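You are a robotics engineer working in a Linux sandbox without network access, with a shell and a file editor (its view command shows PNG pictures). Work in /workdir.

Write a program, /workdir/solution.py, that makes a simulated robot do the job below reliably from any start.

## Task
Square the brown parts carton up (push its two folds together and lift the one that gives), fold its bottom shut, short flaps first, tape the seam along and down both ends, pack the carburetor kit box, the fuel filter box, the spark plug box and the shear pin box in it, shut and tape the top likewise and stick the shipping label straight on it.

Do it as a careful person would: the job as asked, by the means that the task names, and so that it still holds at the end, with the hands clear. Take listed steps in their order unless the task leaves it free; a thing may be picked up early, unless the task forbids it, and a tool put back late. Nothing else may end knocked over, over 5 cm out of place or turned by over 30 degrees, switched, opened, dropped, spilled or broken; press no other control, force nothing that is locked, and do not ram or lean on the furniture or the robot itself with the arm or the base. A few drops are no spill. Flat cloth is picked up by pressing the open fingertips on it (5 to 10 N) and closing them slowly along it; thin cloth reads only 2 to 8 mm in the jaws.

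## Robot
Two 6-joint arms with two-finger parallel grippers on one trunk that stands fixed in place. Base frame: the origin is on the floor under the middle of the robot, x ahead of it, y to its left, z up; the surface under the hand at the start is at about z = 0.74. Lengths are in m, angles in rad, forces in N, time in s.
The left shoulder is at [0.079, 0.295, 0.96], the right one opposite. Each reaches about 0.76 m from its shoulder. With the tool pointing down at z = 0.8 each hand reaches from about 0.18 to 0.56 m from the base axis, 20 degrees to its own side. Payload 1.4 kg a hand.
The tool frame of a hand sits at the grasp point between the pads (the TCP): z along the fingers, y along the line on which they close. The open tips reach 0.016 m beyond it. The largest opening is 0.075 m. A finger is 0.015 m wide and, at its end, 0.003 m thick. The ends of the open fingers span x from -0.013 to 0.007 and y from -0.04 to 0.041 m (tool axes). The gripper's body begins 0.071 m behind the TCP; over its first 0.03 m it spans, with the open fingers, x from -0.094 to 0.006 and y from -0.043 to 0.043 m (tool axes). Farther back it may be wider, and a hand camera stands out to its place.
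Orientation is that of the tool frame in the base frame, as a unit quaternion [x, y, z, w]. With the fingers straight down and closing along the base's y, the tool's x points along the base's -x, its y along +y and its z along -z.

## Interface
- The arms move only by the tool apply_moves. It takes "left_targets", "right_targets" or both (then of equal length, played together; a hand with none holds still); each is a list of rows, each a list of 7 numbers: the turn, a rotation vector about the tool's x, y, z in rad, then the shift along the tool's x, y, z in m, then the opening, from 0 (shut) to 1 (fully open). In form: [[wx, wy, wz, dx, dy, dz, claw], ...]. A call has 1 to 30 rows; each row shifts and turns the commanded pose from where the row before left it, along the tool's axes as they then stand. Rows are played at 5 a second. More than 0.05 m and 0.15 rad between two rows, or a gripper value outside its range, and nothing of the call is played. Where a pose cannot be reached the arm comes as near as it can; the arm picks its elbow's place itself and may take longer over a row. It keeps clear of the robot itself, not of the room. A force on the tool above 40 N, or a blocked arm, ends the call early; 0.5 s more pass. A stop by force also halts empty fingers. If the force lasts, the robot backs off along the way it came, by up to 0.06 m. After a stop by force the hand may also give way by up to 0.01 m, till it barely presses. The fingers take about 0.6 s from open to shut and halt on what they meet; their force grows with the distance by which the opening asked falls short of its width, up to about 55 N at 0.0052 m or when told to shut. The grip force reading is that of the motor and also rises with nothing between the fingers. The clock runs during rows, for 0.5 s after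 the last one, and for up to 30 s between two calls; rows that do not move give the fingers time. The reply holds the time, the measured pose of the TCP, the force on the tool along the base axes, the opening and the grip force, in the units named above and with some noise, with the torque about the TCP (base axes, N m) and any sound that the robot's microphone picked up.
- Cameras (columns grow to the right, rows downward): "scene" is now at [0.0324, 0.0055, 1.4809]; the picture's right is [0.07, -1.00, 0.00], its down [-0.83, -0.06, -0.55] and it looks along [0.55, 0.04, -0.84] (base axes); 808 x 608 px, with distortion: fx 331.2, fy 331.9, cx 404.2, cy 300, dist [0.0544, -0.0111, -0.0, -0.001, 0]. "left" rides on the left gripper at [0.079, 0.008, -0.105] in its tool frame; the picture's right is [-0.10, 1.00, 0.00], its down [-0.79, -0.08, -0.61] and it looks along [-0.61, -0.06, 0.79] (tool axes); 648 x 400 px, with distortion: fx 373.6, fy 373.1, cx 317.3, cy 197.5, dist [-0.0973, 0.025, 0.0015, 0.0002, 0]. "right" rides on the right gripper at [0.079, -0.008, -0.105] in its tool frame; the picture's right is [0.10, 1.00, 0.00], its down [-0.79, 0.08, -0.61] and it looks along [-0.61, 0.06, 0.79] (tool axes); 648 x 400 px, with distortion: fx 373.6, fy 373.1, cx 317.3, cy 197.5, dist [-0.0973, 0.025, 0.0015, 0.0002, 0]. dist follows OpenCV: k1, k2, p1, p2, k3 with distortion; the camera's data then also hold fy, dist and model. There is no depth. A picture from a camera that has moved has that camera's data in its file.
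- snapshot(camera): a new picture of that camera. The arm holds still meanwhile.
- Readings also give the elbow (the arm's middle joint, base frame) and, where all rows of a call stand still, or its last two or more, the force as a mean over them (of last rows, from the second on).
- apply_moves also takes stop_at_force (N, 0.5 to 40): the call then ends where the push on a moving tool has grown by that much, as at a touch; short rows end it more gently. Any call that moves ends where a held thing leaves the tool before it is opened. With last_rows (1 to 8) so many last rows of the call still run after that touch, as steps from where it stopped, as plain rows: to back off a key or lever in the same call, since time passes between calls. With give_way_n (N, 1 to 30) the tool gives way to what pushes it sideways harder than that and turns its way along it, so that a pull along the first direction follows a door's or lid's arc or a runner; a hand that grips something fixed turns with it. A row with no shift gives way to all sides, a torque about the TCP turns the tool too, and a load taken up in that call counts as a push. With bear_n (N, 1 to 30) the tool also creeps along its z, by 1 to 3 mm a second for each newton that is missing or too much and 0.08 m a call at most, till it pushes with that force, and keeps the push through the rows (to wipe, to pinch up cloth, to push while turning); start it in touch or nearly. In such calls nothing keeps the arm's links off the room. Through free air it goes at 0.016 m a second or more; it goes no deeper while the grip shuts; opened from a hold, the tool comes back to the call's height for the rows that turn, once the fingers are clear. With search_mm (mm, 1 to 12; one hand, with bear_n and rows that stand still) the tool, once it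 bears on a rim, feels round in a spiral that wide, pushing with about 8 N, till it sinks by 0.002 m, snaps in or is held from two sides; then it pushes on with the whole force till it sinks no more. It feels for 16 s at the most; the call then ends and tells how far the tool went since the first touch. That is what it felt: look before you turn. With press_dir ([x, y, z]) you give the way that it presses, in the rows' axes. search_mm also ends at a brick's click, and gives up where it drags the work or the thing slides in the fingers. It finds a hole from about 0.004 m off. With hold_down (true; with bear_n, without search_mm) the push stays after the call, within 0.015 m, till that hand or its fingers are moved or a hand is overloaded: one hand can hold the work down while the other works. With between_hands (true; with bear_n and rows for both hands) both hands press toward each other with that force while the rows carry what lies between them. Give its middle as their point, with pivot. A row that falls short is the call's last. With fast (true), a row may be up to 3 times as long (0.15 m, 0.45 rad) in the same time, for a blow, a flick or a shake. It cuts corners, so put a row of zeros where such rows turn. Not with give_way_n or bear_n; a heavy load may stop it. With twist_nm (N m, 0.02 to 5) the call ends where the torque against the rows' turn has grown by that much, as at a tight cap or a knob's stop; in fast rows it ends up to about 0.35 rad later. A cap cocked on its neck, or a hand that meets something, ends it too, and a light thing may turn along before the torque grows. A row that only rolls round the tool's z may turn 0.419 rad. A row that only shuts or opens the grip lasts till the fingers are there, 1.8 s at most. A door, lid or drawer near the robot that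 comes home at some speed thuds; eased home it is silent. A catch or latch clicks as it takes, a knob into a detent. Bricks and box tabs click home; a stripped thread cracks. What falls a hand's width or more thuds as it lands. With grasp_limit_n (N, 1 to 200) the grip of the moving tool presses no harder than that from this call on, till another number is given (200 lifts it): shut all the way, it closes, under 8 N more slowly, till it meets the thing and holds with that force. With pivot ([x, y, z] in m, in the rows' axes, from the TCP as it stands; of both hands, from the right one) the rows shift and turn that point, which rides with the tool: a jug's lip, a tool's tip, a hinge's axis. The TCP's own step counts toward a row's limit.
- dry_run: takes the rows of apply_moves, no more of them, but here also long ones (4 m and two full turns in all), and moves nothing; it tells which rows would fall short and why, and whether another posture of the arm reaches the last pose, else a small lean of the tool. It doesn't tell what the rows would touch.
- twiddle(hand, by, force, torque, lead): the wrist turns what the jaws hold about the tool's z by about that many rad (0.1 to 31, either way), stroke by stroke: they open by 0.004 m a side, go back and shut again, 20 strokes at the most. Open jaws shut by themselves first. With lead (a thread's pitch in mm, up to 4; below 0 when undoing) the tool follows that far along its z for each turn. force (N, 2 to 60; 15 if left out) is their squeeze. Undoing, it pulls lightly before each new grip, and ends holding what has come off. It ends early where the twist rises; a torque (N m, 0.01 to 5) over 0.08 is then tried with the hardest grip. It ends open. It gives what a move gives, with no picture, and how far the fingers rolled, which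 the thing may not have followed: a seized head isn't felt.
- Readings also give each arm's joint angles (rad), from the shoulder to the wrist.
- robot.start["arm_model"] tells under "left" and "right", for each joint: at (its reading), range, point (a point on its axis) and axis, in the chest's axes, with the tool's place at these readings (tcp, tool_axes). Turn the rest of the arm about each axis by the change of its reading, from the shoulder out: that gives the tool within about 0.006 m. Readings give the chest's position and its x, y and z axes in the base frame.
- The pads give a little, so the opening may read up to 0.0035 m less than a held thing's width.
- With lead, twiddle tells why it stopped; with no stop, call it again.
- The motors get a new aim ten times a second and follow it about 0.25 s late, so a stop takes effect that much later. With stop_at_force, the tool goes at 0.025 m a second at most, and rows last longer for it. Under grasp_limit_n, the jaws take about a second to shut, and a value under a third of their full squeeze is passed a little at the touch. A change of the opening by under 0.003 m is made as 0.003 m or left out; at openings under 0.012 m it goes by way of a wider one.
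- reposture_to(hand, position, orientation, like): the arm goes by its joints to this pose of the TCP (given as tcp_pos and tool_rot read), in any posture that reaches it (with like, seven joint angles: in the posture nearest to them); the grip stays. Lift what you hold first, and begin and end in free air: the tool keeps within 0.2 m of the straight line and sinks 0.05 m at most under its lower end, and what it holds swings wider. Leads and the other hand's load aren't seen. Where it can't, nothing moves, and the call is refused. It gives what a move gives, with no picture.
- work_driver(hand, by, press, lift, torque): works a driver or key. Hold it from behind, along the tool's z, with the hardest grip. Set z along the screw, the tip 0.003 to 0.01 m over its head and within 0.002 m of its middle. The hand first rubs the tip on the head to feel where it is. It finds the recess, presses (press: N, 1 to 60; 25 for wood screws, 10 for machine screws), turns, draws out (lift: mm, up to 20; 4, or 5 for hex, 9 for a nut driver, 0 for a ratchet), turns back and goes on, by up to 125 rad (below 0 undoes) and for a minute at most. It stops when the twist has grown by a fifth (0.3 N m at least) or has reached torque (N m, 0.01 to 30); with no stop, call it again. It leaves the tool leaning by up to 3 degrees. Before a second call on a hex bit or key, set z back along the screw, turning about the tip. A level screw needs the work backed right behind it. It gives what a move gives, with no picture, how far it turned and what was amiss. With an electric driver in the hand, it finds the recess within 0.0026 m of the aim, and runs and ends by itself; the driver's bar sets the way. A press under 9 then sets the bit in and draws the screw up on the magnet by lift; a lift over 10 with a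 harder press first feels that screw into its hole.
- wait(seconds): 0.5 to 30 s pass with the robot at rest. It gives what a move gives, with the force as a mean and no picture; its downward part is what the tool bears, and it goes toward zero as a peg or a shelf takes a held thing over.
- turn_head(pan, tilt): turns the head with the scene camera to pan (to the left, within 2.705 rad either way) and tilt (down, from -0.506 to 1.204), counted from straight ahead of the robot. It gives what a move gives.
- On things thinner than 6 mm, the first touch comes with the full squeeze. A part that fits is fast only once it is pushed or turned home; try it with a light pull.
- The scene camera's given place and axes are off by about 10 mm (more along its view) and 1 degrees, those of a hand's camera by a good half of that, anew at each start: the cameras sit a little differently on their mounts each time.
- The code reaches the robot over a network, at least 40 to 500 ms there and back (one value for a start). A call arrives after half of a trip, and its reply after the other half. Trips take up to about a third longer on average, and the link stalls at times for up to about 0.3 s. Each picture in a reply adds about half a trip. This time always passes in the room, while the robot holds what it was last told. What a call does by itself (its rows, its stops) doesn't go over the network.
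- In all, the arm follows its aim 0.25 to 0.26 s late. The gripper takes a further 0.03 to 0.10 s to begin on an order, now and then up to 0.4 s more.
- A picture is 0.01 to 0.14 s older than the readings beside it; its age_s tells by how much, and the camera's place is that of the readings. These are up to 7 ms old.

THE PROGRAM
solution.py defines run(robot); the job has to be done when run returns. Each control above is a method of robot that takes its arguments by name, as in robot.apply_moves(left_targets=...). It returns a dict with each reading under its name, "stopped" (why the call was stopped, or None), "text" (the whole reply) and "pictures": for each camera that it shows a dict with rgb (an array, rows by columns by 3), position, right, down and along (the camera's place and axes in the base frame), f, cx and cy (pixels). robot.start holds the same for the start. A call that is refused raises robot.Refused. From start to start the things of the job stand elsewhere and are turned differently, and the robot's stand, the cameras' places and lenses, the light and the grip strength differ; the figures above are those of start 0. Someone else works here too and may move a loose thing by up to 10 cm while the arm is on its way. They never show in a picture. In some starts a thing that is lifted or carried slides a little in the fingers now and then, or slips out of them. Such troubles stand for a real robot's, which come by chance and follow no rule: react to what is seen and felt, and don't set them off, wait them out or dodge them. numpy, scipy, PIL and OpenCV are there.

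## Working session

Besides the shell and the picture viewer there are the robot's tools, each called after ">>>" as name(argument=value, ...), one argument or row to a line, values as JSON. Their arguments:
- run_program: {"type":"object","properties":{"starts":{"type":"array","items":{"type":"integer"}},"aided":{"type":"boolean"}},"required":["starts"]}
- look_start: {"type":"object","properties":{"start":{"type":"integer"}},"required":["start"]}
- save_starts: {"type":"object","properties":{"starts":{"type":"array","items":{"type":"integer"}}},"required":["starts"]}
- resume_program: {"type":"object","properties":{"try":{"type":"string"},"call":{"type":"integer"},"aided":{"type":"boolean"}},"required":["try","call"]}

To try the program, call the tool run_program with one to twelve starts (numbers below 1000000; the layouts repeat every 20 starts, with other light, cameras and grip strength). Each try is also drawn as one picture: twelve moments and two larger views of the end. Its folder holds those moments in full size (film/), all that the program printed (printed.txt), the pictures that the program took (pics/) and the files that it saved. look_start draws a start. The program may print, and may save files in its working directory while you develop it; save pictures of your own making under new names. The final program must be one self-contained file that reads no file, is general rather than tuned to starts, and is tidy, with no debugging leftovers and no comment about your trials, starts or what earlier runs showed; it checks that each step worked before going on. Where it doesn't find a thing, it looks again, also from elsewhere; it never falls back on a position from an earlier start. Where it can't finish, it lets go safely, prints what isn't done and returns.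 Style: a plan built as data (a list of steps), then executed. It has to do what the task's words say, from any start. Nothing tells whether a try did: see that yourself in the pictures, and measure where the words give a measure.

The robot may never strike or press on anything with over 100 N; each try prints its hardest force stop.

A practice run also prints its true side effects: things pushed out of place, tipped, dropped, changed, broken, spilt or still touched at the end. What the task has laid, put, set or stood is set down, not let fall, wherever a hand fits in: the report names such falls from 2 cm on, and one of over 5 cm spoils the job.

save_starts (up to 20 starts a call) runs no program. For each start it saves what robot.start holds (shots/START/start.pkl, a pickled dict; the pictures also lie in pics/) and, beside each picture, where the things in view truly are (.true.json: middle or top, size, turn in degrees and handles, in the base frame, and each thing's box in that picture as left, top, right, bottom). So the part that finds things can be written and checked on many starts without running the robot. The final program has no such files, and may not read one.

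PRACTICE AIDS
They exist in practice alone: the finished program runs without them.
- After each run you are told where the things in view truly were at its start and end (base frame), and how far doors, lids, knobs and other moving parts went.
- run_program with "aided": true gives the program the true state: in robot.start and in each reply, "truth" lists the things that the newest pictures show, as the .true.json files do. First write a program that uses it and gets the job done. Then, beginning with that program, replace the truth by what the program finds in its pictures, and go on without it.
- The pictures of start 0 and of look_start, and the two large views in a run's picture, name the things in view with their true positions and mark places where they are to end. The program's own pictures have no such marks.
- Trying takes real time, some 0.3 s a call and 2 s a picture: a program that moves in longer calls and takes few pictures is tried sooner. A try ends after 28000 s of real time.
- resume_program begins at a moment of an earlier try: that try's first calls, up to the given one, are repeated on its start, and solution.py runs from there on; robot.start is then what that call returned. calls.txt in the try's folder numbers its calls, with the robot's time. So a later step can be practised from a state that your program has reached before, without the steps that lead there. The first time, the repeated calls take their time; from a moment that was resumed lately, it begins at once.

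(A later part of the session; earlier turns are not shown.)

>>> run_program(
  starts=[26,46,66,80,81,82,83,84,85,88,89,94],
  aided=true,
)

```text
start 26: the program ran to its end; ended at 658 s after 403 calls; force stops 0; side effects: none; picture: runs/111_start26/film.png
truly, at the start (base frame, m): carburetor kit box middle [0.629, 0.15, 0.757], turned 6.0 degrees; brown parts carton inside top [0.249, -0.147, 0.818], turned -104.0 degrees; fuel filter box middle [0.513, 0.075, 0.761], turned -151.0 degrees; spark plug box middle [0.345, 0.072, 0.753], turned -134.0 degrees; shear pin box middle [0.519, 0.231, 0.755], turned -135.0 degrees; shipping label middle [0.223, -0.471, 0.815], turned -147.0 degrees; brown parts carton left wall middle [0.302, -0.129, 0.748], turned to 2.0 degrees (shut 90.0, open 0.0); brown parts carton left bottom flap middle [0.218, -0.108, 0.748], turned to 0.0 degrees (shut 90.0, open 0.0); brown parts carton front bottom flap middle [0.207, -0.137, 0.742], turned to 0.0 degrees (shut 90.0, open 0.0); brown parts carton back wall middle [0.259, -0.304, 0.751], turned to 178.0 degrees (shut 90.0, open 0.0); brown parts carton left top flap middle [0.387, -0.151, 0.748], turned to 0.0 degrees (shut 90.0, open 0.0); brown parts carton front top flap middle [0.384, -0.181, 0.742], turned to 0.0 degrees (shut 90.0, open 0.0); brown parts carton back bottom flap middle [0.17, -0.282, 0.751], turned to 0.0 degrees (shut 90.0, open 0.0); brown parts carton back top flap middle [0.348, -0.326, 0.751], turned to 0.0 degrees (shut 90.0, open 0.0); label feeder middle [0.238, -0.493, 0.777], turned -147.0 degrees; carton leaflet middle [0.614, -0.409, 0.873], turned -137.0 degrees
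truly, at the end (base frame, m): carburetor kit box middle [0.629, 0.15, 0.757], turned 6.0 degrees; fuel filter box middle [0.67, 0.242, 0.761], turned 138.0 degrees; spark plug box middle [0.505, 0.213, 0.753], turned 137.0 degrees; shear pin box middle [0.566, 0.29, 0.755], turned -179.0 degrees; carton leaflet middle [0.614, -0.409, 0.873], turned -137.0 degrees
truly, parts that move: brown parts carton left wall turns from 90 (shut) to 0 (open) degrees: 2 at the start, 2 to 135 on the way, 87.4 at the end; brown parts carton left bottom flap turns from 90 (shut) to 0 (open) degrees: 0 at the start, 0 to 151.6 on the way, 91.5 at the end; brown parts carton front bottom flap turns from 90 (shut) to 0 (open) degrees: 0 at the start, 0 to 90.3 on the way, 53.3 at the end; brown parts carton back wall turns from 90 (shut) to 0 (open) degrees: 178 at the start, 45 to 178 on the way, 92.6 at the end; brown parts carton left top flap turns from 90 (shut) to 0 (open) degrees: 0 at the start, -1 to 0 on the way, -0.9 at the end; brown parts carton front top flap turns from 90 (shut) to 0 (open) degrees: 0 at the start, -1.7 to 3.6 on the way, 0.8 at the end; brown parts carton back bottom flap turns from 90 (shut) to 0 (open) degrees: 0 at the start, -78.8 to 90.3 on the way, 53.3 at the end; brown parts carton back top flap turns from 90 (shut) to 0 (open) degrees: 0 at the start, -1.4 to 4.8 on the way, 0.5 at the end

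start 46: the program ran to its end; ended at 2370 s after 1325 calls; force stops 0; side effects: none; picture: runs/111_start46/film.png
truly, at the start (base frame, m): carburetor kit box middle [0.629, 0.15, 0.757], turned 6.0 degrees; brown parts carton inside top [0.249, -0.147, 0.818], turned -104.0 degrees; fuel filter box middle [0.513, 0.075, 0.761], turned -151.0 degrees; spark plug box middle [0.345, 0.072, 0.753], turned -134.0 degrees; shear pin box middle [0.519, 0.231, 0.755], turned -135.0 degrees; shipping label middle [0.223, -0.471, 0.815], turned -147.0 degrees; brown parts carton back top flap middle [0.348, -0.326, 0.751], turned to 0.0 degrees (shut 90.0, open 0.0); brown parts carton back wall middle [0.259, -0.304, 0.751], turned to 178.0 degrees (shut 90.0, open 0.0); brown parts carton front top flap middle [0.384, -0.181, 0.742], turned to 0.0 degrees (shut 90.0, open 0.0); brown parts carton left top flap middle [0.387, -0.151, 0.748], turned to 0.0 degrees (shut 90.0, open 0.0); brown parts carton left wall middle [0.302, -0.129, 0.748], turned to 2.0 degrees (shut 90.0, open 0.0); brown parts carton back bottom flap middle [0.17, -0.282, 0.751], turned to 0.0 degrees (shut 90.0, open 0.0); brown parts carton front bottom flap middle [0.207, -0.137, 0.742], turned to 0.0 degrees (shut 90.0, open 0.0); brown parts carton left bottom flap middle [0.218, -0.108, 0.748], turned to 0.0 degrees (shut 90.0, open 0.0); label feeder middle [0.238, -0.493, 0.777], turned -147.0 degrees; carton leaflet middle [0.614, -0.409, 0.873], turned -137.0 degrees
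truly, at the end (base frame, m): brown parts carton middle [0.428, 0.025, 0.795], turned -18.0 degrees; carburetor kit box middle [0.372, 0.005, 0.764], turned -22.0 degrees; brown parts carton inside top [0.404, -0.048, 0.748], turned -18.0 degrees; fuel filter box middle [0.347, -0.056, 0.768], turned 158.0 degrees; spark plug box middle [0.439, -0.097, 0.76], turned 160.0 degrees; shear pin box middle [0.461, -0.034, 0.762], turned 161.0 degrees; carton leaflet middle [0.614, -0.409, 0.873], turned -137.0 degrees
truly, parts that move: brown parts carton back top flap turns from 90 (shut) to 0 (open) degrees: 0 at the start, -1.1 to 90.3 on the way, 90.3 at the end; brown parts carton back wall turns from 90 (shut) to 0 (open) degrees: 178 at the start, 45 to 178 on the way, 92.5 at the end; brown parts carton front top flap turns from 90 (shut) to 0 (open) degrees: 0 at the start, -2.1 to 90.3 on the way, 90.3 at the end; brown parts carton left top flap turns from 90 (shut) to 0 (open) degrees: 0 at the start, -79.5 to 135.3 on the way, 90 at the end; brown parts carton left wall turns from 90 (shut) to 0 (open) degrees: 2 at the start, 2 to 135 on the way, 87.5 at the end; brown parts carton back bottom flap turns from 90 (shut) to 0 (open) degrees: 0 at the start, -80.1 to 90.3 on the way, 90 at the end; brown parts carton front bottom flap turns from 90 (shut) to 0 (open) degrees: 0 at the start, 0 to 90.3 on the way, 90 at the end; brown parts carton left bottom flap turns from 90 (shut) to 0 (open) degrees: 0 at the start, 0 to 148.9 on the way, 89.7 at the end

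start 66: the program ran to its end; ended at 1968 s after 1189 calls; force stops 1, the hardest at 47 N; side effects: none; picture: runs/111_start66/film.png
truly, at the start (base frame, m): carburetor kit box middle [0.629, 0.15, 0.757], turned 6.0 degrees; brown parts carton inside top [0.249, -0.147, 0.818], turned -104.0 degrees; fuel filter box middle [0.513, 0.075, 0.761], turned -151.0 degrees; spark plug box middle [0.345, 0.072, 0.753], turned -134.0 degrees; shear pin box middle [0.519, 0.231, 0.755], turned -135.0 degrees; shipping label middle [0.223, -0.471, 0.815], turned -147.0 degrees; brown parts carton back top flap middle [0.348, -0.326, 0.751], turned to 0.0 degrees (shut 90.0, open 0.0); brown parts carton back wall middle [0.259, -0.304, 0.751], turned to 178.0 degrees (shut 90.0, open 0.0); brown parts carton front top flap middle [0.384, -0.181, 0.742], turned to 0.0 degrees (shut 90.0, open 0.0); brown parts carton left top flap middle [0.387, -0.151, 0.748], turned to 0.0 degrees (shut 90.0, open 0.0); brown parts carton left wall middle [0.302, -0.129, 0.748], turned to 2.0 degrees (shut 90.0, open 0.0); brown parts carton back bottom flap middle [0.17, -0.282, 0.751], turned to 0.0 degrees (shut 90.0, open 0.0); brown parts carton front bottom flap middle [0.207, -0.137, 0.742], turned to 0.0 degrees (shut 90.0, open 0.0); brown parts carton left bottom flap middle [0.218, -0.108, 0.748], turned to 0.0 degrees (shut 90.0, open 0.0); label feeder middle [0.238, -0.493, 0.777], turned -147.0 degrees; carton leaflet middle [0.614, -0.409, 0.873], turned -137.0 degrees
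truly, at the end (base frame, m): brown parts carton middle [0.425, 0.092, 0.795], turned 11.0 degrees; carburetor kit box middle [0.384, 0.037, 0.764], turned 9.0 degrees; brown parts carton inside top [0.44, 0.017, 0.748], turned 11.0 degrees; fuel filter box middle [0.395, -0.027, 0.768], turned -170.0 degrees; spark plug box middle [0.491, -0.009, 0.76], turned -169.0 degrees; shear pin box middle [0.477, 0.053, 0.762], turned -169.0 degrees; carton leaflet middle [0.615, -0.41, 0.873], turned -137.0 degrees
truly, parts that move: brown parts carton back top flap turns from 90 (shut) to 0 (open) degrees: 0 at the start, -5.8 to 90.3 on the way, 90.2 at the end; brown parts carton back wall turns from 90 (shut) to 0 (open) degrees: 178 at the start, 45 to 178 on the way, 92.6 at the end; brown parts carton front top flap turns from 90 (shut) to 0 (open) degrees: 0 at the start, -1.5 to 90.3 on the way, 90.3 at the end; brown parts carton left top flap turns from 90 (shut) to 0 (open) degrees: 0 at the start, -83.3 to 135.4 on the way, 90 at the end; brown parts carton left wall turns from 90 (shut) to 0 (open) degrees: 2 at the start, 2 to 135 on the way, 87.4 at the end; brown parts carton back bottom flap turns from 90 (shut) to 0 (open) degrees: 0 at the start, -73.8 to 90.3 on the way, 90 at the end; brown parts carton front bottom flap turns from 90 (shut) to 0 (open) degrees: 0 at the start, -0.2 to 90.3 on the way, 90 at the end; brown parts carton left bottom flap turns from 90 (shut) to 0 (open) degrees: 0 at the start, 0 to 148.1 on the way, 89.7 at the end

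start 80: the program ran to its end; ended at 223 s after 154 calls; force stops 0; side effects: none; picture: runs/111_start80/film.png
truly, at the start (base frame, m): brown parts carton middle [0.413, 0.027, 0.742], turned -75.0 degrees; carburetor kit box middle [0.301, 0.264, 0.757], turned 61.0 degrees; brown parts carton inside top [0.368, 0.015, 0.818], turned -75.0 degrees; fuel filter box middle [0.413, 0.206, 0.761], turned 171.0 degrees; spark plug box middle [0.573, 0.145, 0.753], turned 87.0 degrees; shear pin box middle [0.355, 0.4, 0.755], turned 145.0 degrees; shipping label middle [0.621, -0.263, 0.815], turned -75.0 degrees; brown parts carton back bottom flap middle [0.364, -0.142, 0.751], turned to 0.0 degrees (shut 90.0, open 0.0); brown parts carton front bottom flap middle [0.325, 0.003, 0.742], turned to 0.0 degrees (shut 90.0, open 0.0); brown parts carton left bottom flap middle [0.321, 0.033, 0.748], turned to 0.0 degrees (shut 90.0, open 0.0); brown parts carton back wall middle [0.452, -0.118, 0.751], turned to 178.0 degrees (shut 90.0, open 0.0); brown parts carton left wall middle [0.406, 0.056, 0.748], turned to 2.0 degrees (shut 90.0, open 0.0); brown parts carton back top flap middle [0.541, -0.094, 0.751], turned to 0.0 degrees (shut 90.0, open 0.0); brown parts carton front top flap middle [0.502, 0.05, 0.742], turned to 0.0 degrees (shut 90.0, open 0.0); brown parts carton left top flap middle [0.49, 0.079, 0.748], turned to 0.0 degrees (shut 90.0, open 0.0); red tape gun middle [0.379, -0.373, 0.769], turned -5.0 degrees
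truly, at the end (base frame, m): brown parts carton middle [0.413, 0.027, 0.742], turned -75.0 degrees; carburetor kit box middle [0.51, 0.322, 0.757], turned -21.0 degrees; spark plug box middle [0.602, 0.079, 0.753], turned 86.0 degrees; shear pin box middle [0.355, 0.4, 0.755], turned 145.0 degrees; shipping label middle [0.621, -0.263, 0.815], turned -75.0 degrees; red tape gun middle [0.379, -0.373, 0.769], turned -5.0 degrees
truly, parts that move: brown parts carton back bottom flap turns from 90 (shut) to 0 (open) degrees: 0 at the start, 0 to 0 on the way, 0 at the end; brown parts carton front bottom flap turns from 90 (shut) to 0 (open) degrees: 0 at the start, 0 to 0 on the way, 0 at the end; brown parts carton left bottom flap turns from 90 (shut) to 0 (open) degrees: 0 at the start, 0 to 0 on the way, 0 at the end; brown parts carton back wall turns from 90 (shut) to 0 (open) degrees: 178 at the start, 178 to 178 on the way, 178 at the end; brown parts carton left wall turns from 90 (shut) to 0 (open) degrees: 2 at the start, 2 to 2 on the way, 2 at the end; brown parts carton back top flap turns from 90 (shut) to 0 (open) degrees: 0 at the start, 0 to 0 on the way, 0 at the end; brown parts carton front top flap turns from 90 (shut) to 0 (open) degrees: 0 at the start, 0 to 0 on the way, 0 at the end; brown parts carton left top flap turns from 90 (shut) to 0 (open) degrees: 0 at the start, 0 to 0 on the way, 0 at the end

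start 81: the program ran to its end; ended at 1584 s after 794 calls; force stops 0; side effects: none; picture: runs/111_start81/film.png
truly, at the start (base frame, m): brown parts carton middle [0.48, 0.015, 0.742], turned -90.0 degrees; carburetor kit box middle [0.596, 0.358, 0.757], turned -162.0 degrees; brown parts carton inside top [0.433, 0.015, 0.818], turned -90.0 degrees; fuel filter box middle [0.438, 0.406, 0.761], turned -26.0 degrees; spark plug box middle [0.59, 0.214, 0.753], turned -137.0 degrees; shear pin box middle [0.374, 0.302, 0.755], turned -178.0 degrees; shipping label middle [0.65, -0.305, 0.815], turned -90.0 degrees; brown parts carton back bottom flap middle [0.389, -0.135, 0.751], turned to 0.0 degrees (shut 90.0, open 0.0); brown parts carton front bottom flap middle [0.389, 0.015, 0.742], turned to 0.0 degrees (shut 90.0, open 0.0); brown parts carton left bottom flap middle [0.393, 0.045, 0.748], turned to 0.0 degrees (shut 90.0, open 0.0); brown parts carton back wall middle [0.48, -0.135, 0.751], turned to 178.0 degrees (shut 90.0, open 0.0); brown parts carton left wall middle [0.48, 0.045, 0.748], turned to 2.0 degrees (shut 90.0, open 0.0); brown parts carton back top flap middle [0.571, -0.135, 0.751], turned to 0.0 degrees (shut 90.0, open 0.0); brown parts carton front top flap middle [0.571, 0.015, 0.742], turned to 0.0 degrees (shut 90.0, open 0.0); brown parts carton left top flap middle [0.567, 0.045, 0.748], turned to 0.0 degrees (shut 90.0, open 0.0)
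truly, at the end (base frame, m): brown parts carton middle [0.428, 0.123, 0.795], turned 9.0 degrees; carburetor kit box middle [0.395, 0.076, 0.764], turned -168.0 degrees; fuel filter box middle [0.401, 0.009, 0.768], turned 12.0 degrees; spark plug box middle [0.498, 0.023, 0.76], turned -173.0 degrees; shear pin box middle [0.487, 0.091, 0.762], turned -172.0 degrees; red tape gun middle [0.484, -0.438, 0.769], turned 2.0 degrees
truly, parts that move: brown parts carton back bottom flap turns from 90 (shut) to 0 (open) degrees: 0 at the start, -70.7 to 90.3 on the way, 90 at the end; brown parts carton front bottom flap turns from 90 (shut) to 0 (open) degrees: 0 at the start, 0 to 90.3 on the way, 90 at the end; brown parts carton left bottom flap turns from 90 (shut) to 0 (open) degrees: 0 at the start, 0 to 149.7 on the way, 89.7 at the end; brown parts carton back wall turns from 90 (shut) to 0 (open) degrees: 178 at the start, 45 to 178 on the way, 92.3 at the end; brown parts carton left wall turns from 90 (shut) to 0 (open) degrees: 2 at the start, 2 to 135 on the way, 87.7 at the end; brown parts carton back top flap turns from 90 (shut) to 0 (open) degrees: 0 at the start, -2.8 to 90.3 on the way, 90.2 at the end; brown parts carton front top flap turns from 90 (shut) to 0 (open) degrees: 0 at the start, -2.8 to 90.3 on the way, 90.2 at the end; brown parts carton left top flap turns from 90 (shut) to 0 (open) degrees: 0 at the start, -80.6 to 135.4 on the way, 89.9 at the end

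start 82: the program ran to its end; ended at 1545 s after 941 calls; force stops 0; side effects: none; picture: runs/111_start82/film.png
truly, at the start (base frame, m): brown parts carton middle [0.359, -0.049, 0.742], turned -71.0 degrees; carburetor kit box middle [0.316, 0.298, 0.757], turned 180.0 degrees; brown parts carton inside top [0.315, -0.064, 0.818], turned -71.0 degrees; fuel filter box middle [0.542, 0.258, 0.761], turned -8.0 degrees; spark plug box middle [0.3, 0.145, 0.753], turned -114.0 degrees; shear pin box middle [0.535, 0.149, 0.755], turned -52.0 degrees; shipping label middle [0.666, -0.315, 0.815], turned -95.0 degrees; brown parts carton back bottom flap middle [0.322, -0.22, 0.751], turned to 0.0 degrees (shut 90.0, open 0.0); brown parts carton front bottom flap middle [0.273, -0.078, 0.742], turned to 0.0 degrees (shut 90.0, open 0.0); brown parts carton left bottom flap middle [0.267, -0.049, 0.748], turned to 0.0 degrees (shut 90.0, open 0.0); brown parts carton left top flap middle [0.432, 0.008, 0.748], turned to 0.0 degrees (shut 90.0, open 0.0); brown parts carton back wall middle [0.408, -0.19, 0.751], turned to 178.0 degrees (shut 90.0, open 0.0); brown parts carton left wall middle [0.349, -0.02, 0.748], turned to 2.0 degrees (shut 90.0, open 0.0); brown parts carton front top flap middle [0.446, -0.019, 0.742], turned to 0.0 degrees (shut 90.0, open 0.0); brown parts carton back top flap middle [0.495, -0.16, 0.751], turned to 0.0 degrees (shut 90.0, open 0.0); red tape gun middle [0.433, -0.41, 0.769], turned -2.0 degrees
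truly, at the end (base frame, m): brown parts carton middle [0.429, 0.117, 0.795], turned 11.0 degrees; carburetor kit box middle [0.397, 0.071, 0.764], turned -168.0 degrees; fuel filter box middle [0.406, 0.004, 0.768], turned 12.0 degrees; spark plug box middle [0.5, 0.021, 0.76], turned -167.0 degrees; shear pin box middle [0.495, 0.085, 0.762], turned 12.0 degrees; red tape gun middle [0.437, -0.409, 0.769], turned -3.0 degrees
truly, parts that move: brown parts carton back bottom flap turns from 90 (shut) to 0 (open) degrees: 0 at the start, -79.3 to 90.3 on the way, 90 at the end; brown parts carton front bottom flap turns from 90 (shut) to 0 (open) degrees: 0 at the start, 0 to 90.3 on the way, 90 at the end; brown parts carton left bottom flap turns from 90 (shut) to 0 (open) degrees: 0 at the start, 0 to 148.4 on the way, 89.7 at the end; brown parts carton left top flap turns from 90 (shut) to 0 (open) degrees: 0 at the start, -70.2 to 135.3 on the way, 89.9 at the end; brown parts carton back wall turns from 90 (shut) to 0 (open) degrees: 178 at the start, 45 to 178 on the way, 92.5 at the end; brown parts carton left wall turns from 90 (shut) to 0 (open) degrees: 2 at the start, 2 to 135 on the way, 87.5 at the end; brown parts carton front top flap turns from 90 (shut) to 0 (open) degrees: 0 at the start, 0 to 90.3 on the way, 90.2 at the end; brown parts carton back top flap turns from 90 (shut) to 0 (open) degrees: 0 at the start, -2.1 to 90.3 on the way, 90.2 at the end

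start 83: the program ran to its end; ended at 1547 s after 919 calls; force stops 0; side effects: none; picture: runs/111_start83/film.png
truly, at the start (base frame, m): brown parts carton middle [0.38, 0.039, 0.742], turned -104.0 degrees; carburetor kit box middle [0.379, 0.309, 0.757], turned 57.0 degrees; brown parts carton inside top [0.335, 0.051, 0.818], turned -104.0 degrees; fuel filter box middle [0.516, 0.23, 0.761], turned -168.0 degrees; spark plug box middle [0.216, 0.236, 0.753], turned -124.0 degrees; shear pin box middle [0.267, 0.447, 0.755], turned 1.0 degrees; shipping label middle [0.514, -0.214, 0.815], turned -105.0 degrees; brown parts carton back bottom flap middle [0.255, -0.084, 0.751], turned to 0.0 degrees (shut 90.0, open 0.0); brown parts carton front bottom flap middle [0.292, 0.062, 0.742], turned to 0.0 degrees (shut 90.0, open 0.0); brown parts carton left bottom flap middle [0.303, 0.09, 0.748], turned to 0.0 degrees (shut 90.0, open 0.0); brown parts carton back wall middle [0.343, -0.106, 0.751], turned to 178.0 degrees (shut 90.0, open 0.0); brown parts carton left wall middle [0.388, 0.068, 0.748], turned to 2.0 degrees (shut 90.0, open 0.0); brown parts carton back top flap middle [0.432, -0.129, 0.751], turned to 0.0 degrees (shut 90.0, open 0.0); brown parts carton front top flap middle [0.469, 0.016, 0.742], turned to 0.0 degrees (shut 90.0, open 0.0); brown parts carton left top flap middle [0.472, 0.047, 0.748], turned to 0.0 degrees (shut 90.0, open 0.0); label feeder middle [0.539, -0.221, 0.777], turned -105.0 degrees
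truly, at the end (base frame, m): brown parts carton middle [0.424, 0.171, 0.795], turned 10.0 degrees; carburetor kit box middle [0.391, 0.123, 0.764], turned 11.0 degrees; fuel filter box middle [0.399, 0.052, 0.768], turned -172.0 degrees; spark plug box middle [0.492, 0.071, 0.76], turned -171.0 degrees; shear pin box middle [0.482, 0.136, 0.762], turned 10.0 degrees; shipping label middle [0.435, 0.129, 0.85], turned -80.0 degrees; red tape gun middle [0.349, -0.394, 0.769], turned -4.0 degrees; brown parts carton front top flap middle [0.431, 0.133, 0.848], turned to 90.2 degrees (shut 90.0, open 0.0)
truly, parts that move: brown parts carton back bottom flap turns from 90 (shut) to 0 (open) degrees: 0 at the start, -83.6 to 90.3 on the way, 90 at the end; brown parts carton front bottom flap turns from 90 (shut) to 0 (open) degrees: 0 at the start, 0 to 90.3 on the way, 90 at the end; brown parts carton left bottom flap turns from 90 (shut) to 0 (open) degrees: 0 at the start, 0 to 151.3 on the way, 89.9 at the end; brown parts carton back wall turns from 90 (shut) to 0 (open) degrees: 178 at the start, 45 to 178 on the way, 92 at the end; brown parts carton left wall turns from 90 (shut) to 0 (open) degrees: 2 at the start, 2 to 135 on the way, 88 at the end; brown parts carton back top flap turns from 90 (shut) to 0 (open) degrees: 0 at the start, -0.4 to 90.3 on the way, 90.2 at the end; brown parts carton front top flap turns from 90 (shut) to 0 (open) degrees: 0 at the start, -0.7 to 90.3 on the way, 90.2 at the end; brown parts carton left top flap turns from 90 (shut) to 0 (open) degrees: 0 at the start, -74.2 to 135.3 on the way, 89.9 at the end

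start 84: the program ran to its end; ended at 1209 s after 760 calls; force stops 0; side effects: none; picture: runs/111_start84/film.png
truly, at the start (base frame, m): brown parts carton middle [0.486, 0.032, 0.742], turned -103.0 degrees; carburetor kit box middle [0.486, 0.302, 0.757], turned 117.0 degrees; brown parts carton inside top [0.44, 0.043, 0.818], turned -103.0 degrees; fuel filter box middle [0.503, 0.441, 0.761], turned -79.0 degrees; spark plug box middle [0.37, 0.311, 0.753], turned -159.0 degrees; shear pin box middle [0.416, 0.464, 0.755], turned 71.0 degrees; brown parts carton back bottom flap middle [0.363, -0.092, 0.751], turned to 0.0 degrees (shut 90.0, open 0.0); brown parts carton front bottom flap middle [0.397, 0.053, 0.742], turned to 0.0 degrees (shut 90.0, open 0.0); brown parts carton left bottom flap middle [0.408, 0.082, 0.748], turned to 0.0 degrees (shut 90.0, open 0.0); brown parts carton back wall middle [0.452, -0.113, 0.751], turned to 178.0 degrees (shut 90.0, open 0.0); brown parts carton left wall middle [0.493, 0.062, 0.748], turned to 2.0 degrees (shut 90.0, open 0.0); brown parts carton back top flap middle [0.54, -0.134, 0.751], turned to 0.0 degrees (shut 90.0, open 0.0); brown parts carton front top flap middle [0.575, 0.012, 0.742], turned to 0.0 degrees (shut 90.0, open 0.0); brown parts carton left top flap middle [0.578, 0.042, 0.748], turned to 0.0 degrees (shut 90.0, open 0.0); red tape gun middle [0.424, -0.353, 0.769], turned 1.0 degrees
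truly, at the end (base frame, m): brown parts carton middle [0.429, 0.114, 0.795], turned 9.0 degrees; carburetor kit box middle [0.398, 0.068, 0.764], turned -169.0 degrees; fuel filter box middle [0.404, 0.0, 0.768], turned 11.0 degrees; spark plug box middle [0.495, 0.014, 0.76], turned -171.0 degrees; shear pin box middle [0.488, 0.083, 0.762], turned 9.0 degrees; red tape gun middle [0.419, -0.353, 0.769], turned 1.0 degrees
truly, parts that move: brown parts carton back bottom flap turns from 90 (shut) to 0 (open) degrees: 0 at the start, -73 to 90.3 on the way, 90 at the end; brown parts carton front bottom flap turns from 90 (shut) to 0 (open) degrees: 0 at the start, 0 to 90.3 on the way, 90 at the end; brown parts carton left bottom flap turns from 90 (shut) to 0 (open) degrees: 0 at the start, -0.2 to 148.9 on the way, 89.8 at the end; brown parts carton back wall turns from 90 (shut) to 0 (open) degrees: 178 at the start, 45 to 178 on the way, 92.3 at the end; brown parts carton left wall turns from 90 (shut) to 0 (open) degrees: 2 at the start, 2 to 135 on the way, 87.7 at the end; brown parts carton back top flap turns from 90 (shut) to 0 (open) degrees: 0 at the start, -1.1 to 90.3 on the way, 90.2 at the end; brown parts carton front top flap turns from 90 (shut) to 0 (open) degrees: 0 at the start, -1.3 to 90.3 on the way, 90.2 at the end; brown parts carton left top flap turns from 90 (shut) to 0 (open) degrees: 0 at the start, -70.9 to 135.3 on the way, 89.9 at the end

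start 85: the program ran to its end; ended at 1380 s after 799 calls; force stops 0; side effects: none; picture: runs/111_start85/film.png
truly, at the start (base frame, m): brown parts carton middle [0.43, -0.035, 0.742], turned -90.0 degrees; carburetor kit box middle [0.529, 0.322, 0.757], turned -129.0 degrees; brown parts carton inside top [0.383, -0.035, 0.818], turned -90.0 degrees; fuel filter box middle [0.48, 0.202, 0.761], turned 113.0 degrees; spark plug box middle [0.34, 0.181, 0.753], turned -32.0 degrees; shear pin box middle [0.321, 0.377, 0.755], turned -175.0 degrees; shipping label middle [0.6, -0.355, 0.815], turned -90.0 degrees; brown parts carton back bottom flap middle [0.339, -0.185, 0.751], turned to 0.0 degrees (shut 90.0, open 0.0); brown parts carton front bottom flap middle [0.339, -0.035, 0.742], turned to 0.0 degrees (shut 90.0, open 0.0); brown parts carton left bottom flap middle [0.343, -0.005, 0.748], turned to 0.0 degrees (shut 90.0, open 0.0); brown parts carton back wall middle [0.43, -0.185, 0.751], turned to 178.0 degrees (shut 90.0, open 0.0); brown parts carton left wall middle [0.43, -0.005, 0.748], turned to 2.0 degrees (shut 90.0, open 0.0); brown parts carton back top flap middle [0.521, -0.185, 0.751], turned to 0.0 degrees (shut 90.0, open 0.0); brown parts carton front top flap middle [0.521, -0.035, 0.742], turned to 0.0 degrees (shut 90.0, open 0.0); brown parts carton left top flap middle [0.517, -0.005, 0.748], turned to 0.0 degrees (shut 90.0, open 0.0); label feeder middle [0.626, -0.355, 0.777], turned -90.0 degrees
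truly, at the end (base frame, m): brown parts carton middle [0.429, 0.117, 0.795], turned 10.0 degrees; carburetor kit box middle [0.4, 0.068, 0.764], turned -170.0 degrees; fuel filter box middle [0.408, -0.003, 0.768], turned -171.0 degrees; spark plug box middle [0.503, 0.015, 0.76], turned 11.0 degrees; shear pin box middle [0.49, 0.082, 0.762], turned -170.0 degrees; red tape gun middle [0.433, -0.49, 0.769], turned 2.0 degrees
truly, parts that move: brown parts carton back bottom flap turns from 90 (shut) to 0 (open) degrees: 0 at the start, -83.6 to 90.3 on the way, 90 at the end; brown parts carton front bottom flap turns from 90 (shut) to 0 (open) degrees: 0 at the start, 0 to 90.3 on the way, 90 at the end; brown parts carton left bottom flap turns from 90 (shut) to 0 (open) degrees: 0 at the start, 0 to 149.5 on the way, 89.8 at the end; brown parts carton back wall turns from 90 (shut) to 0 (open) degrees: 178 at the start, 45 to 178 on the way, 92.6 at the end; brown parts carton left wall turns from 90 (shut) to 0 (open) degrees: 2 at the start, 2 to 135 on the way, 87.4 at the end; brown parts carton back top flap turns from 90 (shut) to 0 (open) degrees: 0 at the start, -0.8 to 90.3 on the way, 90.2 at the end; brown parts carton front top flap turns from 90 (shut) to 0 (open) degrees: 0 at the start, -0.9 to 90.3 on the way, 90.2 at the end; brown parts carton left top flap turns from 90 (shut) to 0 (open) degrees: 0 at the start, -63.1 to 135.3 on the way, 89.9 at the end

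start 88: the program ran to its end; ended at 1645 s after 1048 calls; force stops 0; side effects: none; picture: runs/111_start88/film.png
truly, at the start (base frame, m): brown parts carton middle [0.43, 0.015, 0.742], turned -90.0 degrees; carburetor kit box middle [0.516, 0.378, 0.757], turned -5.0 degrees; brown parts carton inside top [0.383, 0.015, 0.818], turned -90.0 degrees; fuel filter box middle [0.53, 0.284, 0.761], turned -42.0 degrees; spark plug box middle [0.313, 0.286, 0.753], turned 172.0 degrees; shear pin box middle [0.327, 0.404, 0.755], turned -26.0 degrees; shipping label middle [0.6, -0.305, 0.815], turned -90.0 degrees; brown parts carton back bottom flap middle [0.339, -0.135, 0.751], turned to 0.0 degrees (shut 90.0, open 0.0); brown parts carton front bottom flap middle [0.339, 0.015, 0.742], turned to 0.0 degrees (shut 90.0, open 0.0); brown parts carton left bottom flap middle [0.343, 0.045, 0.748], turned to 0.0 degrees (shut 90.0, open 0.0); brown parts carton back wall middle [0.43, -0.135, 0.751], turned to 178.0 degrees (shut 90.0, open 0.0); brown parts carton left wall middle [0.43, 0.045, 0.748], turned to 2.0 degrees (shut 90.0, open 0.0); brown parts carton back top flap middle [0.521, -0.135, 0.751], turned to 0.0 degrees (shut 90.0, open 0.0); brown parts carton front top flap middle [0.521, 0.015, 0.742], turned to 0.0 degrees (shut 90.0, open 0.0); brown parts carton left top flap middle [0.517, 0.045, 0.748], turned to 0.0 degrees (shut 90.0, open 0.0)
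truly, at the end (base frame, m): brown parts carton middle [0.434, 0.104, 0.795], turned 11.0 degrees; carburetor kit box middle [0.403, 0.055, 0.764], turned 15.0 degrees; fuel filter box middle [0.414, -0.016, 0.768], turned 9.0 degrees; spark plug box middle [0.505, 0.007, 0.76], turned -167.0 degrees; shear pin box middle [0.492, 0.07, 0.762], turned 13.0 degrees; red tape gun middle [0.434, -0.438, 0.769], turned 6.0 degrees
truly, parts that move: brown parts carton back bottom flap turns from 90 (shut) to 0 (open) degrees: 0 at the start, -77.7 to 90.4 on the way, 90 at the end; brown parts carton front bottom flap turns from 90 (shut) to 0 (open) degrees: 0 at the start, -1.2 to 90.4 on the way, 90 at the end; brown parts carton left bottom flap turns from 90 (shut) to 0 (open) degrees: 0 at the start, 0 to 152.4 on the way, 89.7 at the end; brown parts carton back wall turns from 90 (shut) to 0 (open) degrees: 178 at the start, 45 to 178 on the way, 92.6 at the end; brown parts carton left wall turns from 90 (shut) to 0 (open) degrees: 2 at the start, 2 to 135 on the way, 87.4 at the end; brown parts carton back top flap turns from 90 (shut) to 0 (open) degrees: 0 at the start, -1.7 to 90.3 on the way, 90.2 at the end; brown parts carton front top flap turns from 90 (shut) to 0 (open) degrees: 0 at the start, -0.1 to 90.3 on the way, 90.2 at the end; brown parts carton left top flap turns from 90 (shut) to 0 (open) degrees: 0 at the start, -67.5 to 135.4 on the way, 89.9 at the end

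start 89: the program ran to its end; ended at 1268 s after 772 calls; force stops 0; side effects: parcel left top is still touched; picture: runs/111_start89/film.png
truly, at the start (base frame, m): brown parts carton middle [0.348, -0.061, 0.742], turned -62.0 degrees; carburetor kit box middle [0.454, 0.253, 0.757], turned -48.0 degrees; brown parts carton inside top [0.307, -0.084, 0.818], turned -62.0 degrees; fuel filter box middle [0.443, 0.149, 0.761], turned -173.0 degrees; spark plug box middle [0.263, 0.163, 0.753], turned -167.0 degrees; shear pin box middle [0.296, 0.345, 0.755], turned 51.0 degrees; shipping label middle [0.609, -0.359, 0.815], turned -93.0 degrees; brown parts carton front bottom flap middle [0.268, -0.105, 0.742], turned to 0.0 degrees (shut 90.0, open 0.0); brown parts carton left bottom flap middle [0.257, -0.076, 0.748], turned to 0.0 degrees (shut 90.0, open 0.0); brown parts carton back bottom flap middle [0.339, -0.237, 0.751], turned to 0.0 degrees (shut 90.0, open 0.0); brown parts carton left wall middle [0.334, -0.035, 0.748], turned to 2.0 degrees (shut 90.0, open 0.0); brown parts carton back wall middle [0.42, -0.193, 0.751], turned to 178.0 degrees (shut 90.0, open 0.0); brown parts carton left top flap middle [0.411, 0.007, 0.748], turned to 0.0 degrees (shut 90.0, open 0.0); brown parts carton front top flap middle [0.429, -0.018, 0.742], turned to 0.0 degrees (shut 90.0, open 0.0); brown parts carton back top flap middle [0.5, -0.15, 0.751], turned to 0.0 degrees (shut 90.0, open 0.0)
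truly, at the end (base frame, m): brown parts carton middle [0.326, 0.117, 0.795], turned -32.0 degrees; carburetor kit box middle [0.26, 0.102, 0.764], turned -30.0 degrees; fuel filter box middle [0.212, 0.04, 0.768], turned 149.0 degrees; spark plug box middle [0.301, -0.003, 0.76], turned 146.0 degrees; shear pin box middle [0.341, 0.053, 0.762], turned -29.0 degrees; shipping label middle [0.609, -0.359, 0.815], turned -93.0 degrees; red tape gun middle [0.438, -0.495, 0.769], turned -87.0 degrees; brown parts carton front top flap middle [0.312, 0.095, 0.876], turned to 43.5 degrees (shut 90.0, open 0.0)
truly, parts that move: brown parts carton front bottom flap turns from 90 (shut) to 0 (open) degrees: 0 at the start, -3 to 90.3 on the way, 90 at the end; brown parts carton left bottom flap turns from 90 (shut) to 0 (open) degrees: 0 at the start, 0 to 153.6 on the way, 89.7 at the end; brown parts carton back bottom flap turns from 90 (shut) to 0 (open) degrees: 0 at the start, -49.5 to 90.3 on the way, 90 at the end; brown parts carton left wall turns from 90 (shut) to 0 (open) degrees: 2 at the start, 2 to 135 on the way, 87.4 at the end; brown parts carton back wall turns from 90 (shut) to 0 (open) degrees: 178 at the start, 45 to 178 on the way, 92.6 at the end; brown parts carton left top flap turns from 90 (shut) to 0 (open) degrees: 0 at the start, -60.4 to 6.4 on the way, -5 at the end; brown parts carton front top flap turns from 90 (shut) to 0 (open) degrees: 0 at the start, -1.3 to 88.6 on the way, 43.5 at the end; brown parts carton back top flap turns from 90 (shut) to 0 (open) degrees: 0 at the start, -2.7 to 90.3 on the way, 51 at the end

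start 94: the program ran to its end; ended at 1475 s after 845 calls; force stops 0; side effects: none; picture: runs/111_start94/film.png
truly, at the start (base frame, m): brown parts carton middle [0.248, 0.019, 0.742], turned -87.0 degrees; carburetor kit box middle [0.417, 0.276, 0.757], turned -2.0 degrees; brown parts carton inside top [0.201, 0.016, 0.818], turned -87.0 degrees; fuel filter box middle [0.386, 0.189, 0.761], turned 143.0 degrees; spark plug box middle [0.242, 0.265, 0.753], turned -20.0 degrees; shear pin box middle [0.244, 0.393, 0.755], turned -167.0 degrees; shipping label middle [0.518, -0.277, 0.815], turned -79.0 degrees; brown parts carton left wall middle [0.246, 0.049, 0.748], turned to 2.0 degrees (shut 90.0, open 0.0); brown parts carton left top flap middle [0.333, 0.054, 0.748], turned to 0.0 degrees (shut 90.0, open 0.0); brown parts carton front top flap middle [0.339, 0.024, 0.742], turned to 0.0 degrees (shut 90.0, open 0.0); brown parts carton back wall middle [0.257, -0.131, 0.751], turned to 178.0 degrees (shut 90.0, open 0.0); brown parts carton left bottom flap middle [0.159, 0.044, 0.748], turned to 0.0 degrees (shut 90.0, open 0.0); brown parts carton back top flap middle [0.348, -0.125, 0.751], turned to 0.0 degrees (shut 90.0, open 0.0); brown parts carton back bottom flap middle [0.166, -0.136, 0.751], turned to 0.0 degrees (shut 90.0, open 0.0); label feeder middle [0.543, -0.272, 0.777], turned -79.0 degrees; carton leaflet middle [0.656, 0.142, 0.873], turned -93.0 degrees
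truly, at the end (base frame, m): brown parts carton middle [0.427, 0.114, 0.795], turned 9.0 degrees; carburetor kit box middle [0.398, 0.067, 0.764], turned 11.0 degrees; fuel filter box middle [0.404, -0.001, 0.768], turned -169.0 degrees; spark plug box middle [0.497, 0.013, 0.76], turned 10.0 degrees; shear pin box middle [0.487, 0.081, 0.762], turned -169.0 degrees; shipping label middle [0.439, 0.073, 0.85], turned -80.0 degrees; red tape gun middle [0.337, -0.442, 0.769], turned 3.0 degrees
truly, parts that move: brown parts carton left wall turns from 90 (shut) to 0 (open) degrees: 2 at the start, 2 to 135 on the way, 87.4 at the end; brown parts carton left top flap turns from 90 (shut) to 0 (open) degrees: 0 at the start, -70.3 to 135.3 on the way, 89.9 at the end; brown parts carton front top flap turns from 90 (shut) to 0 (open) degrees: 0 at the start, -1.2 to 90.3 on the way, 90.2 at the end; brown parts carton back wall turns from 90 (shut) to 0 (open) degrees: 178 at the start, 45 to 178 on the way, 92.6 at the end; brown parts carton left bottom flap turns from 90 (shut) to 0 (open) degrees: 0 at the start, 0 to 151.2 on the way, 89.8 at the end; brown parts carton back top flap turns from 90 (shut) to 0 (open) degrees: 0 at the start, 0 to 90.3 on the way, 90.2 at the end; brown parts carton back bottom flap turns from 90 (shut) to 0 (open) degrees: 0 at the start, -84.3 to 90.3 on the way, 90 at the end; brown parts carton front bottom flap turns from 90 (shut) to 0 (open) degrees: 0 at the start, 0 to 90.3 on the way, 90 at the end
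```

```bash
cd /workdir; dev/st 111 170
```

```text
111_start26 #362 10 '(stopped in row 1 (right hand): the held thing left the tool; the commanded pose is now the measured one)') @roll:1942<meet_far_end:1970<start:1984
    #372 8 'the right hand cannot reach there') @command:351<travel:649<travel:1243<grip_gun:1834<turn_gun:18
    #380 8 'the right hand cannot reach there') @command:351<travel:649<travel:1243<grip_gun:1834<turn_gun:18
    #388 8 'the right hand cannot reach there') @command:351<travel:649<travel:1243<grip_gun:1834<turn_gun:18
    #396 8 'the right hand cannot reach there') @command:351<travel:649<travel:1243<grip_gun:1834<turn_gun:18
    END FAIL 8 t 658 real 737
111_start46 #774 23 'a long flap is not creased') @fold_long_flaps:1781
    #825 23 'a long flap is not creased') @fold_long_flaps:1781
    #883 23 'a long flap is not creased') @fold_long_flaps:1781
    #1025 26 'the tape does not run in one piece down the near end') @near_end:2060<tape:2076
    #1121 26 'the tape does not run in one piece down the near end') @near_end:2060<tape:2076
    #1217 26 'the tape does not run in one piece down the near end') @near_end:2060<tape:2076
    #1313 26 'the tape does not run in one piece down the near end') @near_end:2060<tape:2076
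    END FAIL 26 t 2370 real 2804
111_start66 #500 17 'the near flap does not stay out of the way') @spread_near_flap:2386
    #564 18 'the carburetor kit box is not where it was') @see_box:2269<grip_box:2288<move_box:2347<pack:2406
    #777 22 'the short flaps do not give') @fold_short_flaps:1711
    #833 22 'the far flap is not creased') @fold_short_flaps:1721
    #1115 31 'the robot refused a move (it found no way there; nothing moved)') @call:560<mycall:92<reset_aim:615<take_label:2539
    #1141 31 'the label is not where it was') @pinch_label:2505<take_label:2530
    END done t 1968 real 2282
111_start80 #117 1 'the spark plug box is not where it was') @see_box:2269<grip_box:2288<move_box:2347<clear_work_area:236
    #127 1 'the spark plug box is out of reach') @move_box:2341<clear_work_area:2360
    #137 1 'the spark plug box is out of reach') @move_box:2341<clear_work_area:2360
    #147 1 'the spark plug box is out of reach') @move_box:2341<clear_work_area:2360
    END FAIL 1 t 223 real 265
111_start81 END done t 1584 real 1828
111_start82 #297 9 '(stopped in row 8 (right hand): the held thing left the tool; the commanded pose is now the measured one)') @grip_gun:1845<take_gun:2065
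    #581 21 '(stopped in row 6 (left hand): the held thing left the tool; the commanded pose is now the measured one)') @grip_box:2293<pack:2408
    #764 26 'the tape does not run in one piece down the near end') @near_end:2060<tape:2076
    END done t 1545 real 1875
111_start83 #176 2 'the flat carton cannot be brought within reach') @place_flat:1433<raise_flap:1458
    END done t 1547 real 1829
111_start84 END done t 1209 real 1463
111_start85 END done t 1380 real 1650
111_start88 #281 10 'the tape does not run in one piece down the near end') @near_end:2060<tape:2076
    #333 10 'the roller is not on top of the carton') @far_end:2009<tape:2071
    #700 22 'the short flaps do not give') @fold_short_flaps:1711
    #866 26 'the tape does not run in one piece down the near end') @near_end:2060<tape:2076
    END done t 1645 real 2118
111_start89 #707 26 'the roller does not get down over the near edge of the carton') @near_edge:2042<tape:2075
    #725 25 'the right hand falls short of its goal') @travel:660<travel:1243<carry:2118<shift_carton:2142
    #738 25 'the right hand falls short of its goal') @travel:660<travel:1243<carry:2118<shift_carton:2142
    #751 25 'the right hand falls short of its goal') @travel:660<travel:1243<carry:2118<shift_carton:2142
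    #764 25 'the right hand falls short of its goal') @travel:660<travel:1243<carry:2118<shift_carton:2142
    END FAIL 25 t 1268 real 1587
111_start94 END done t 1475 real 1788
```

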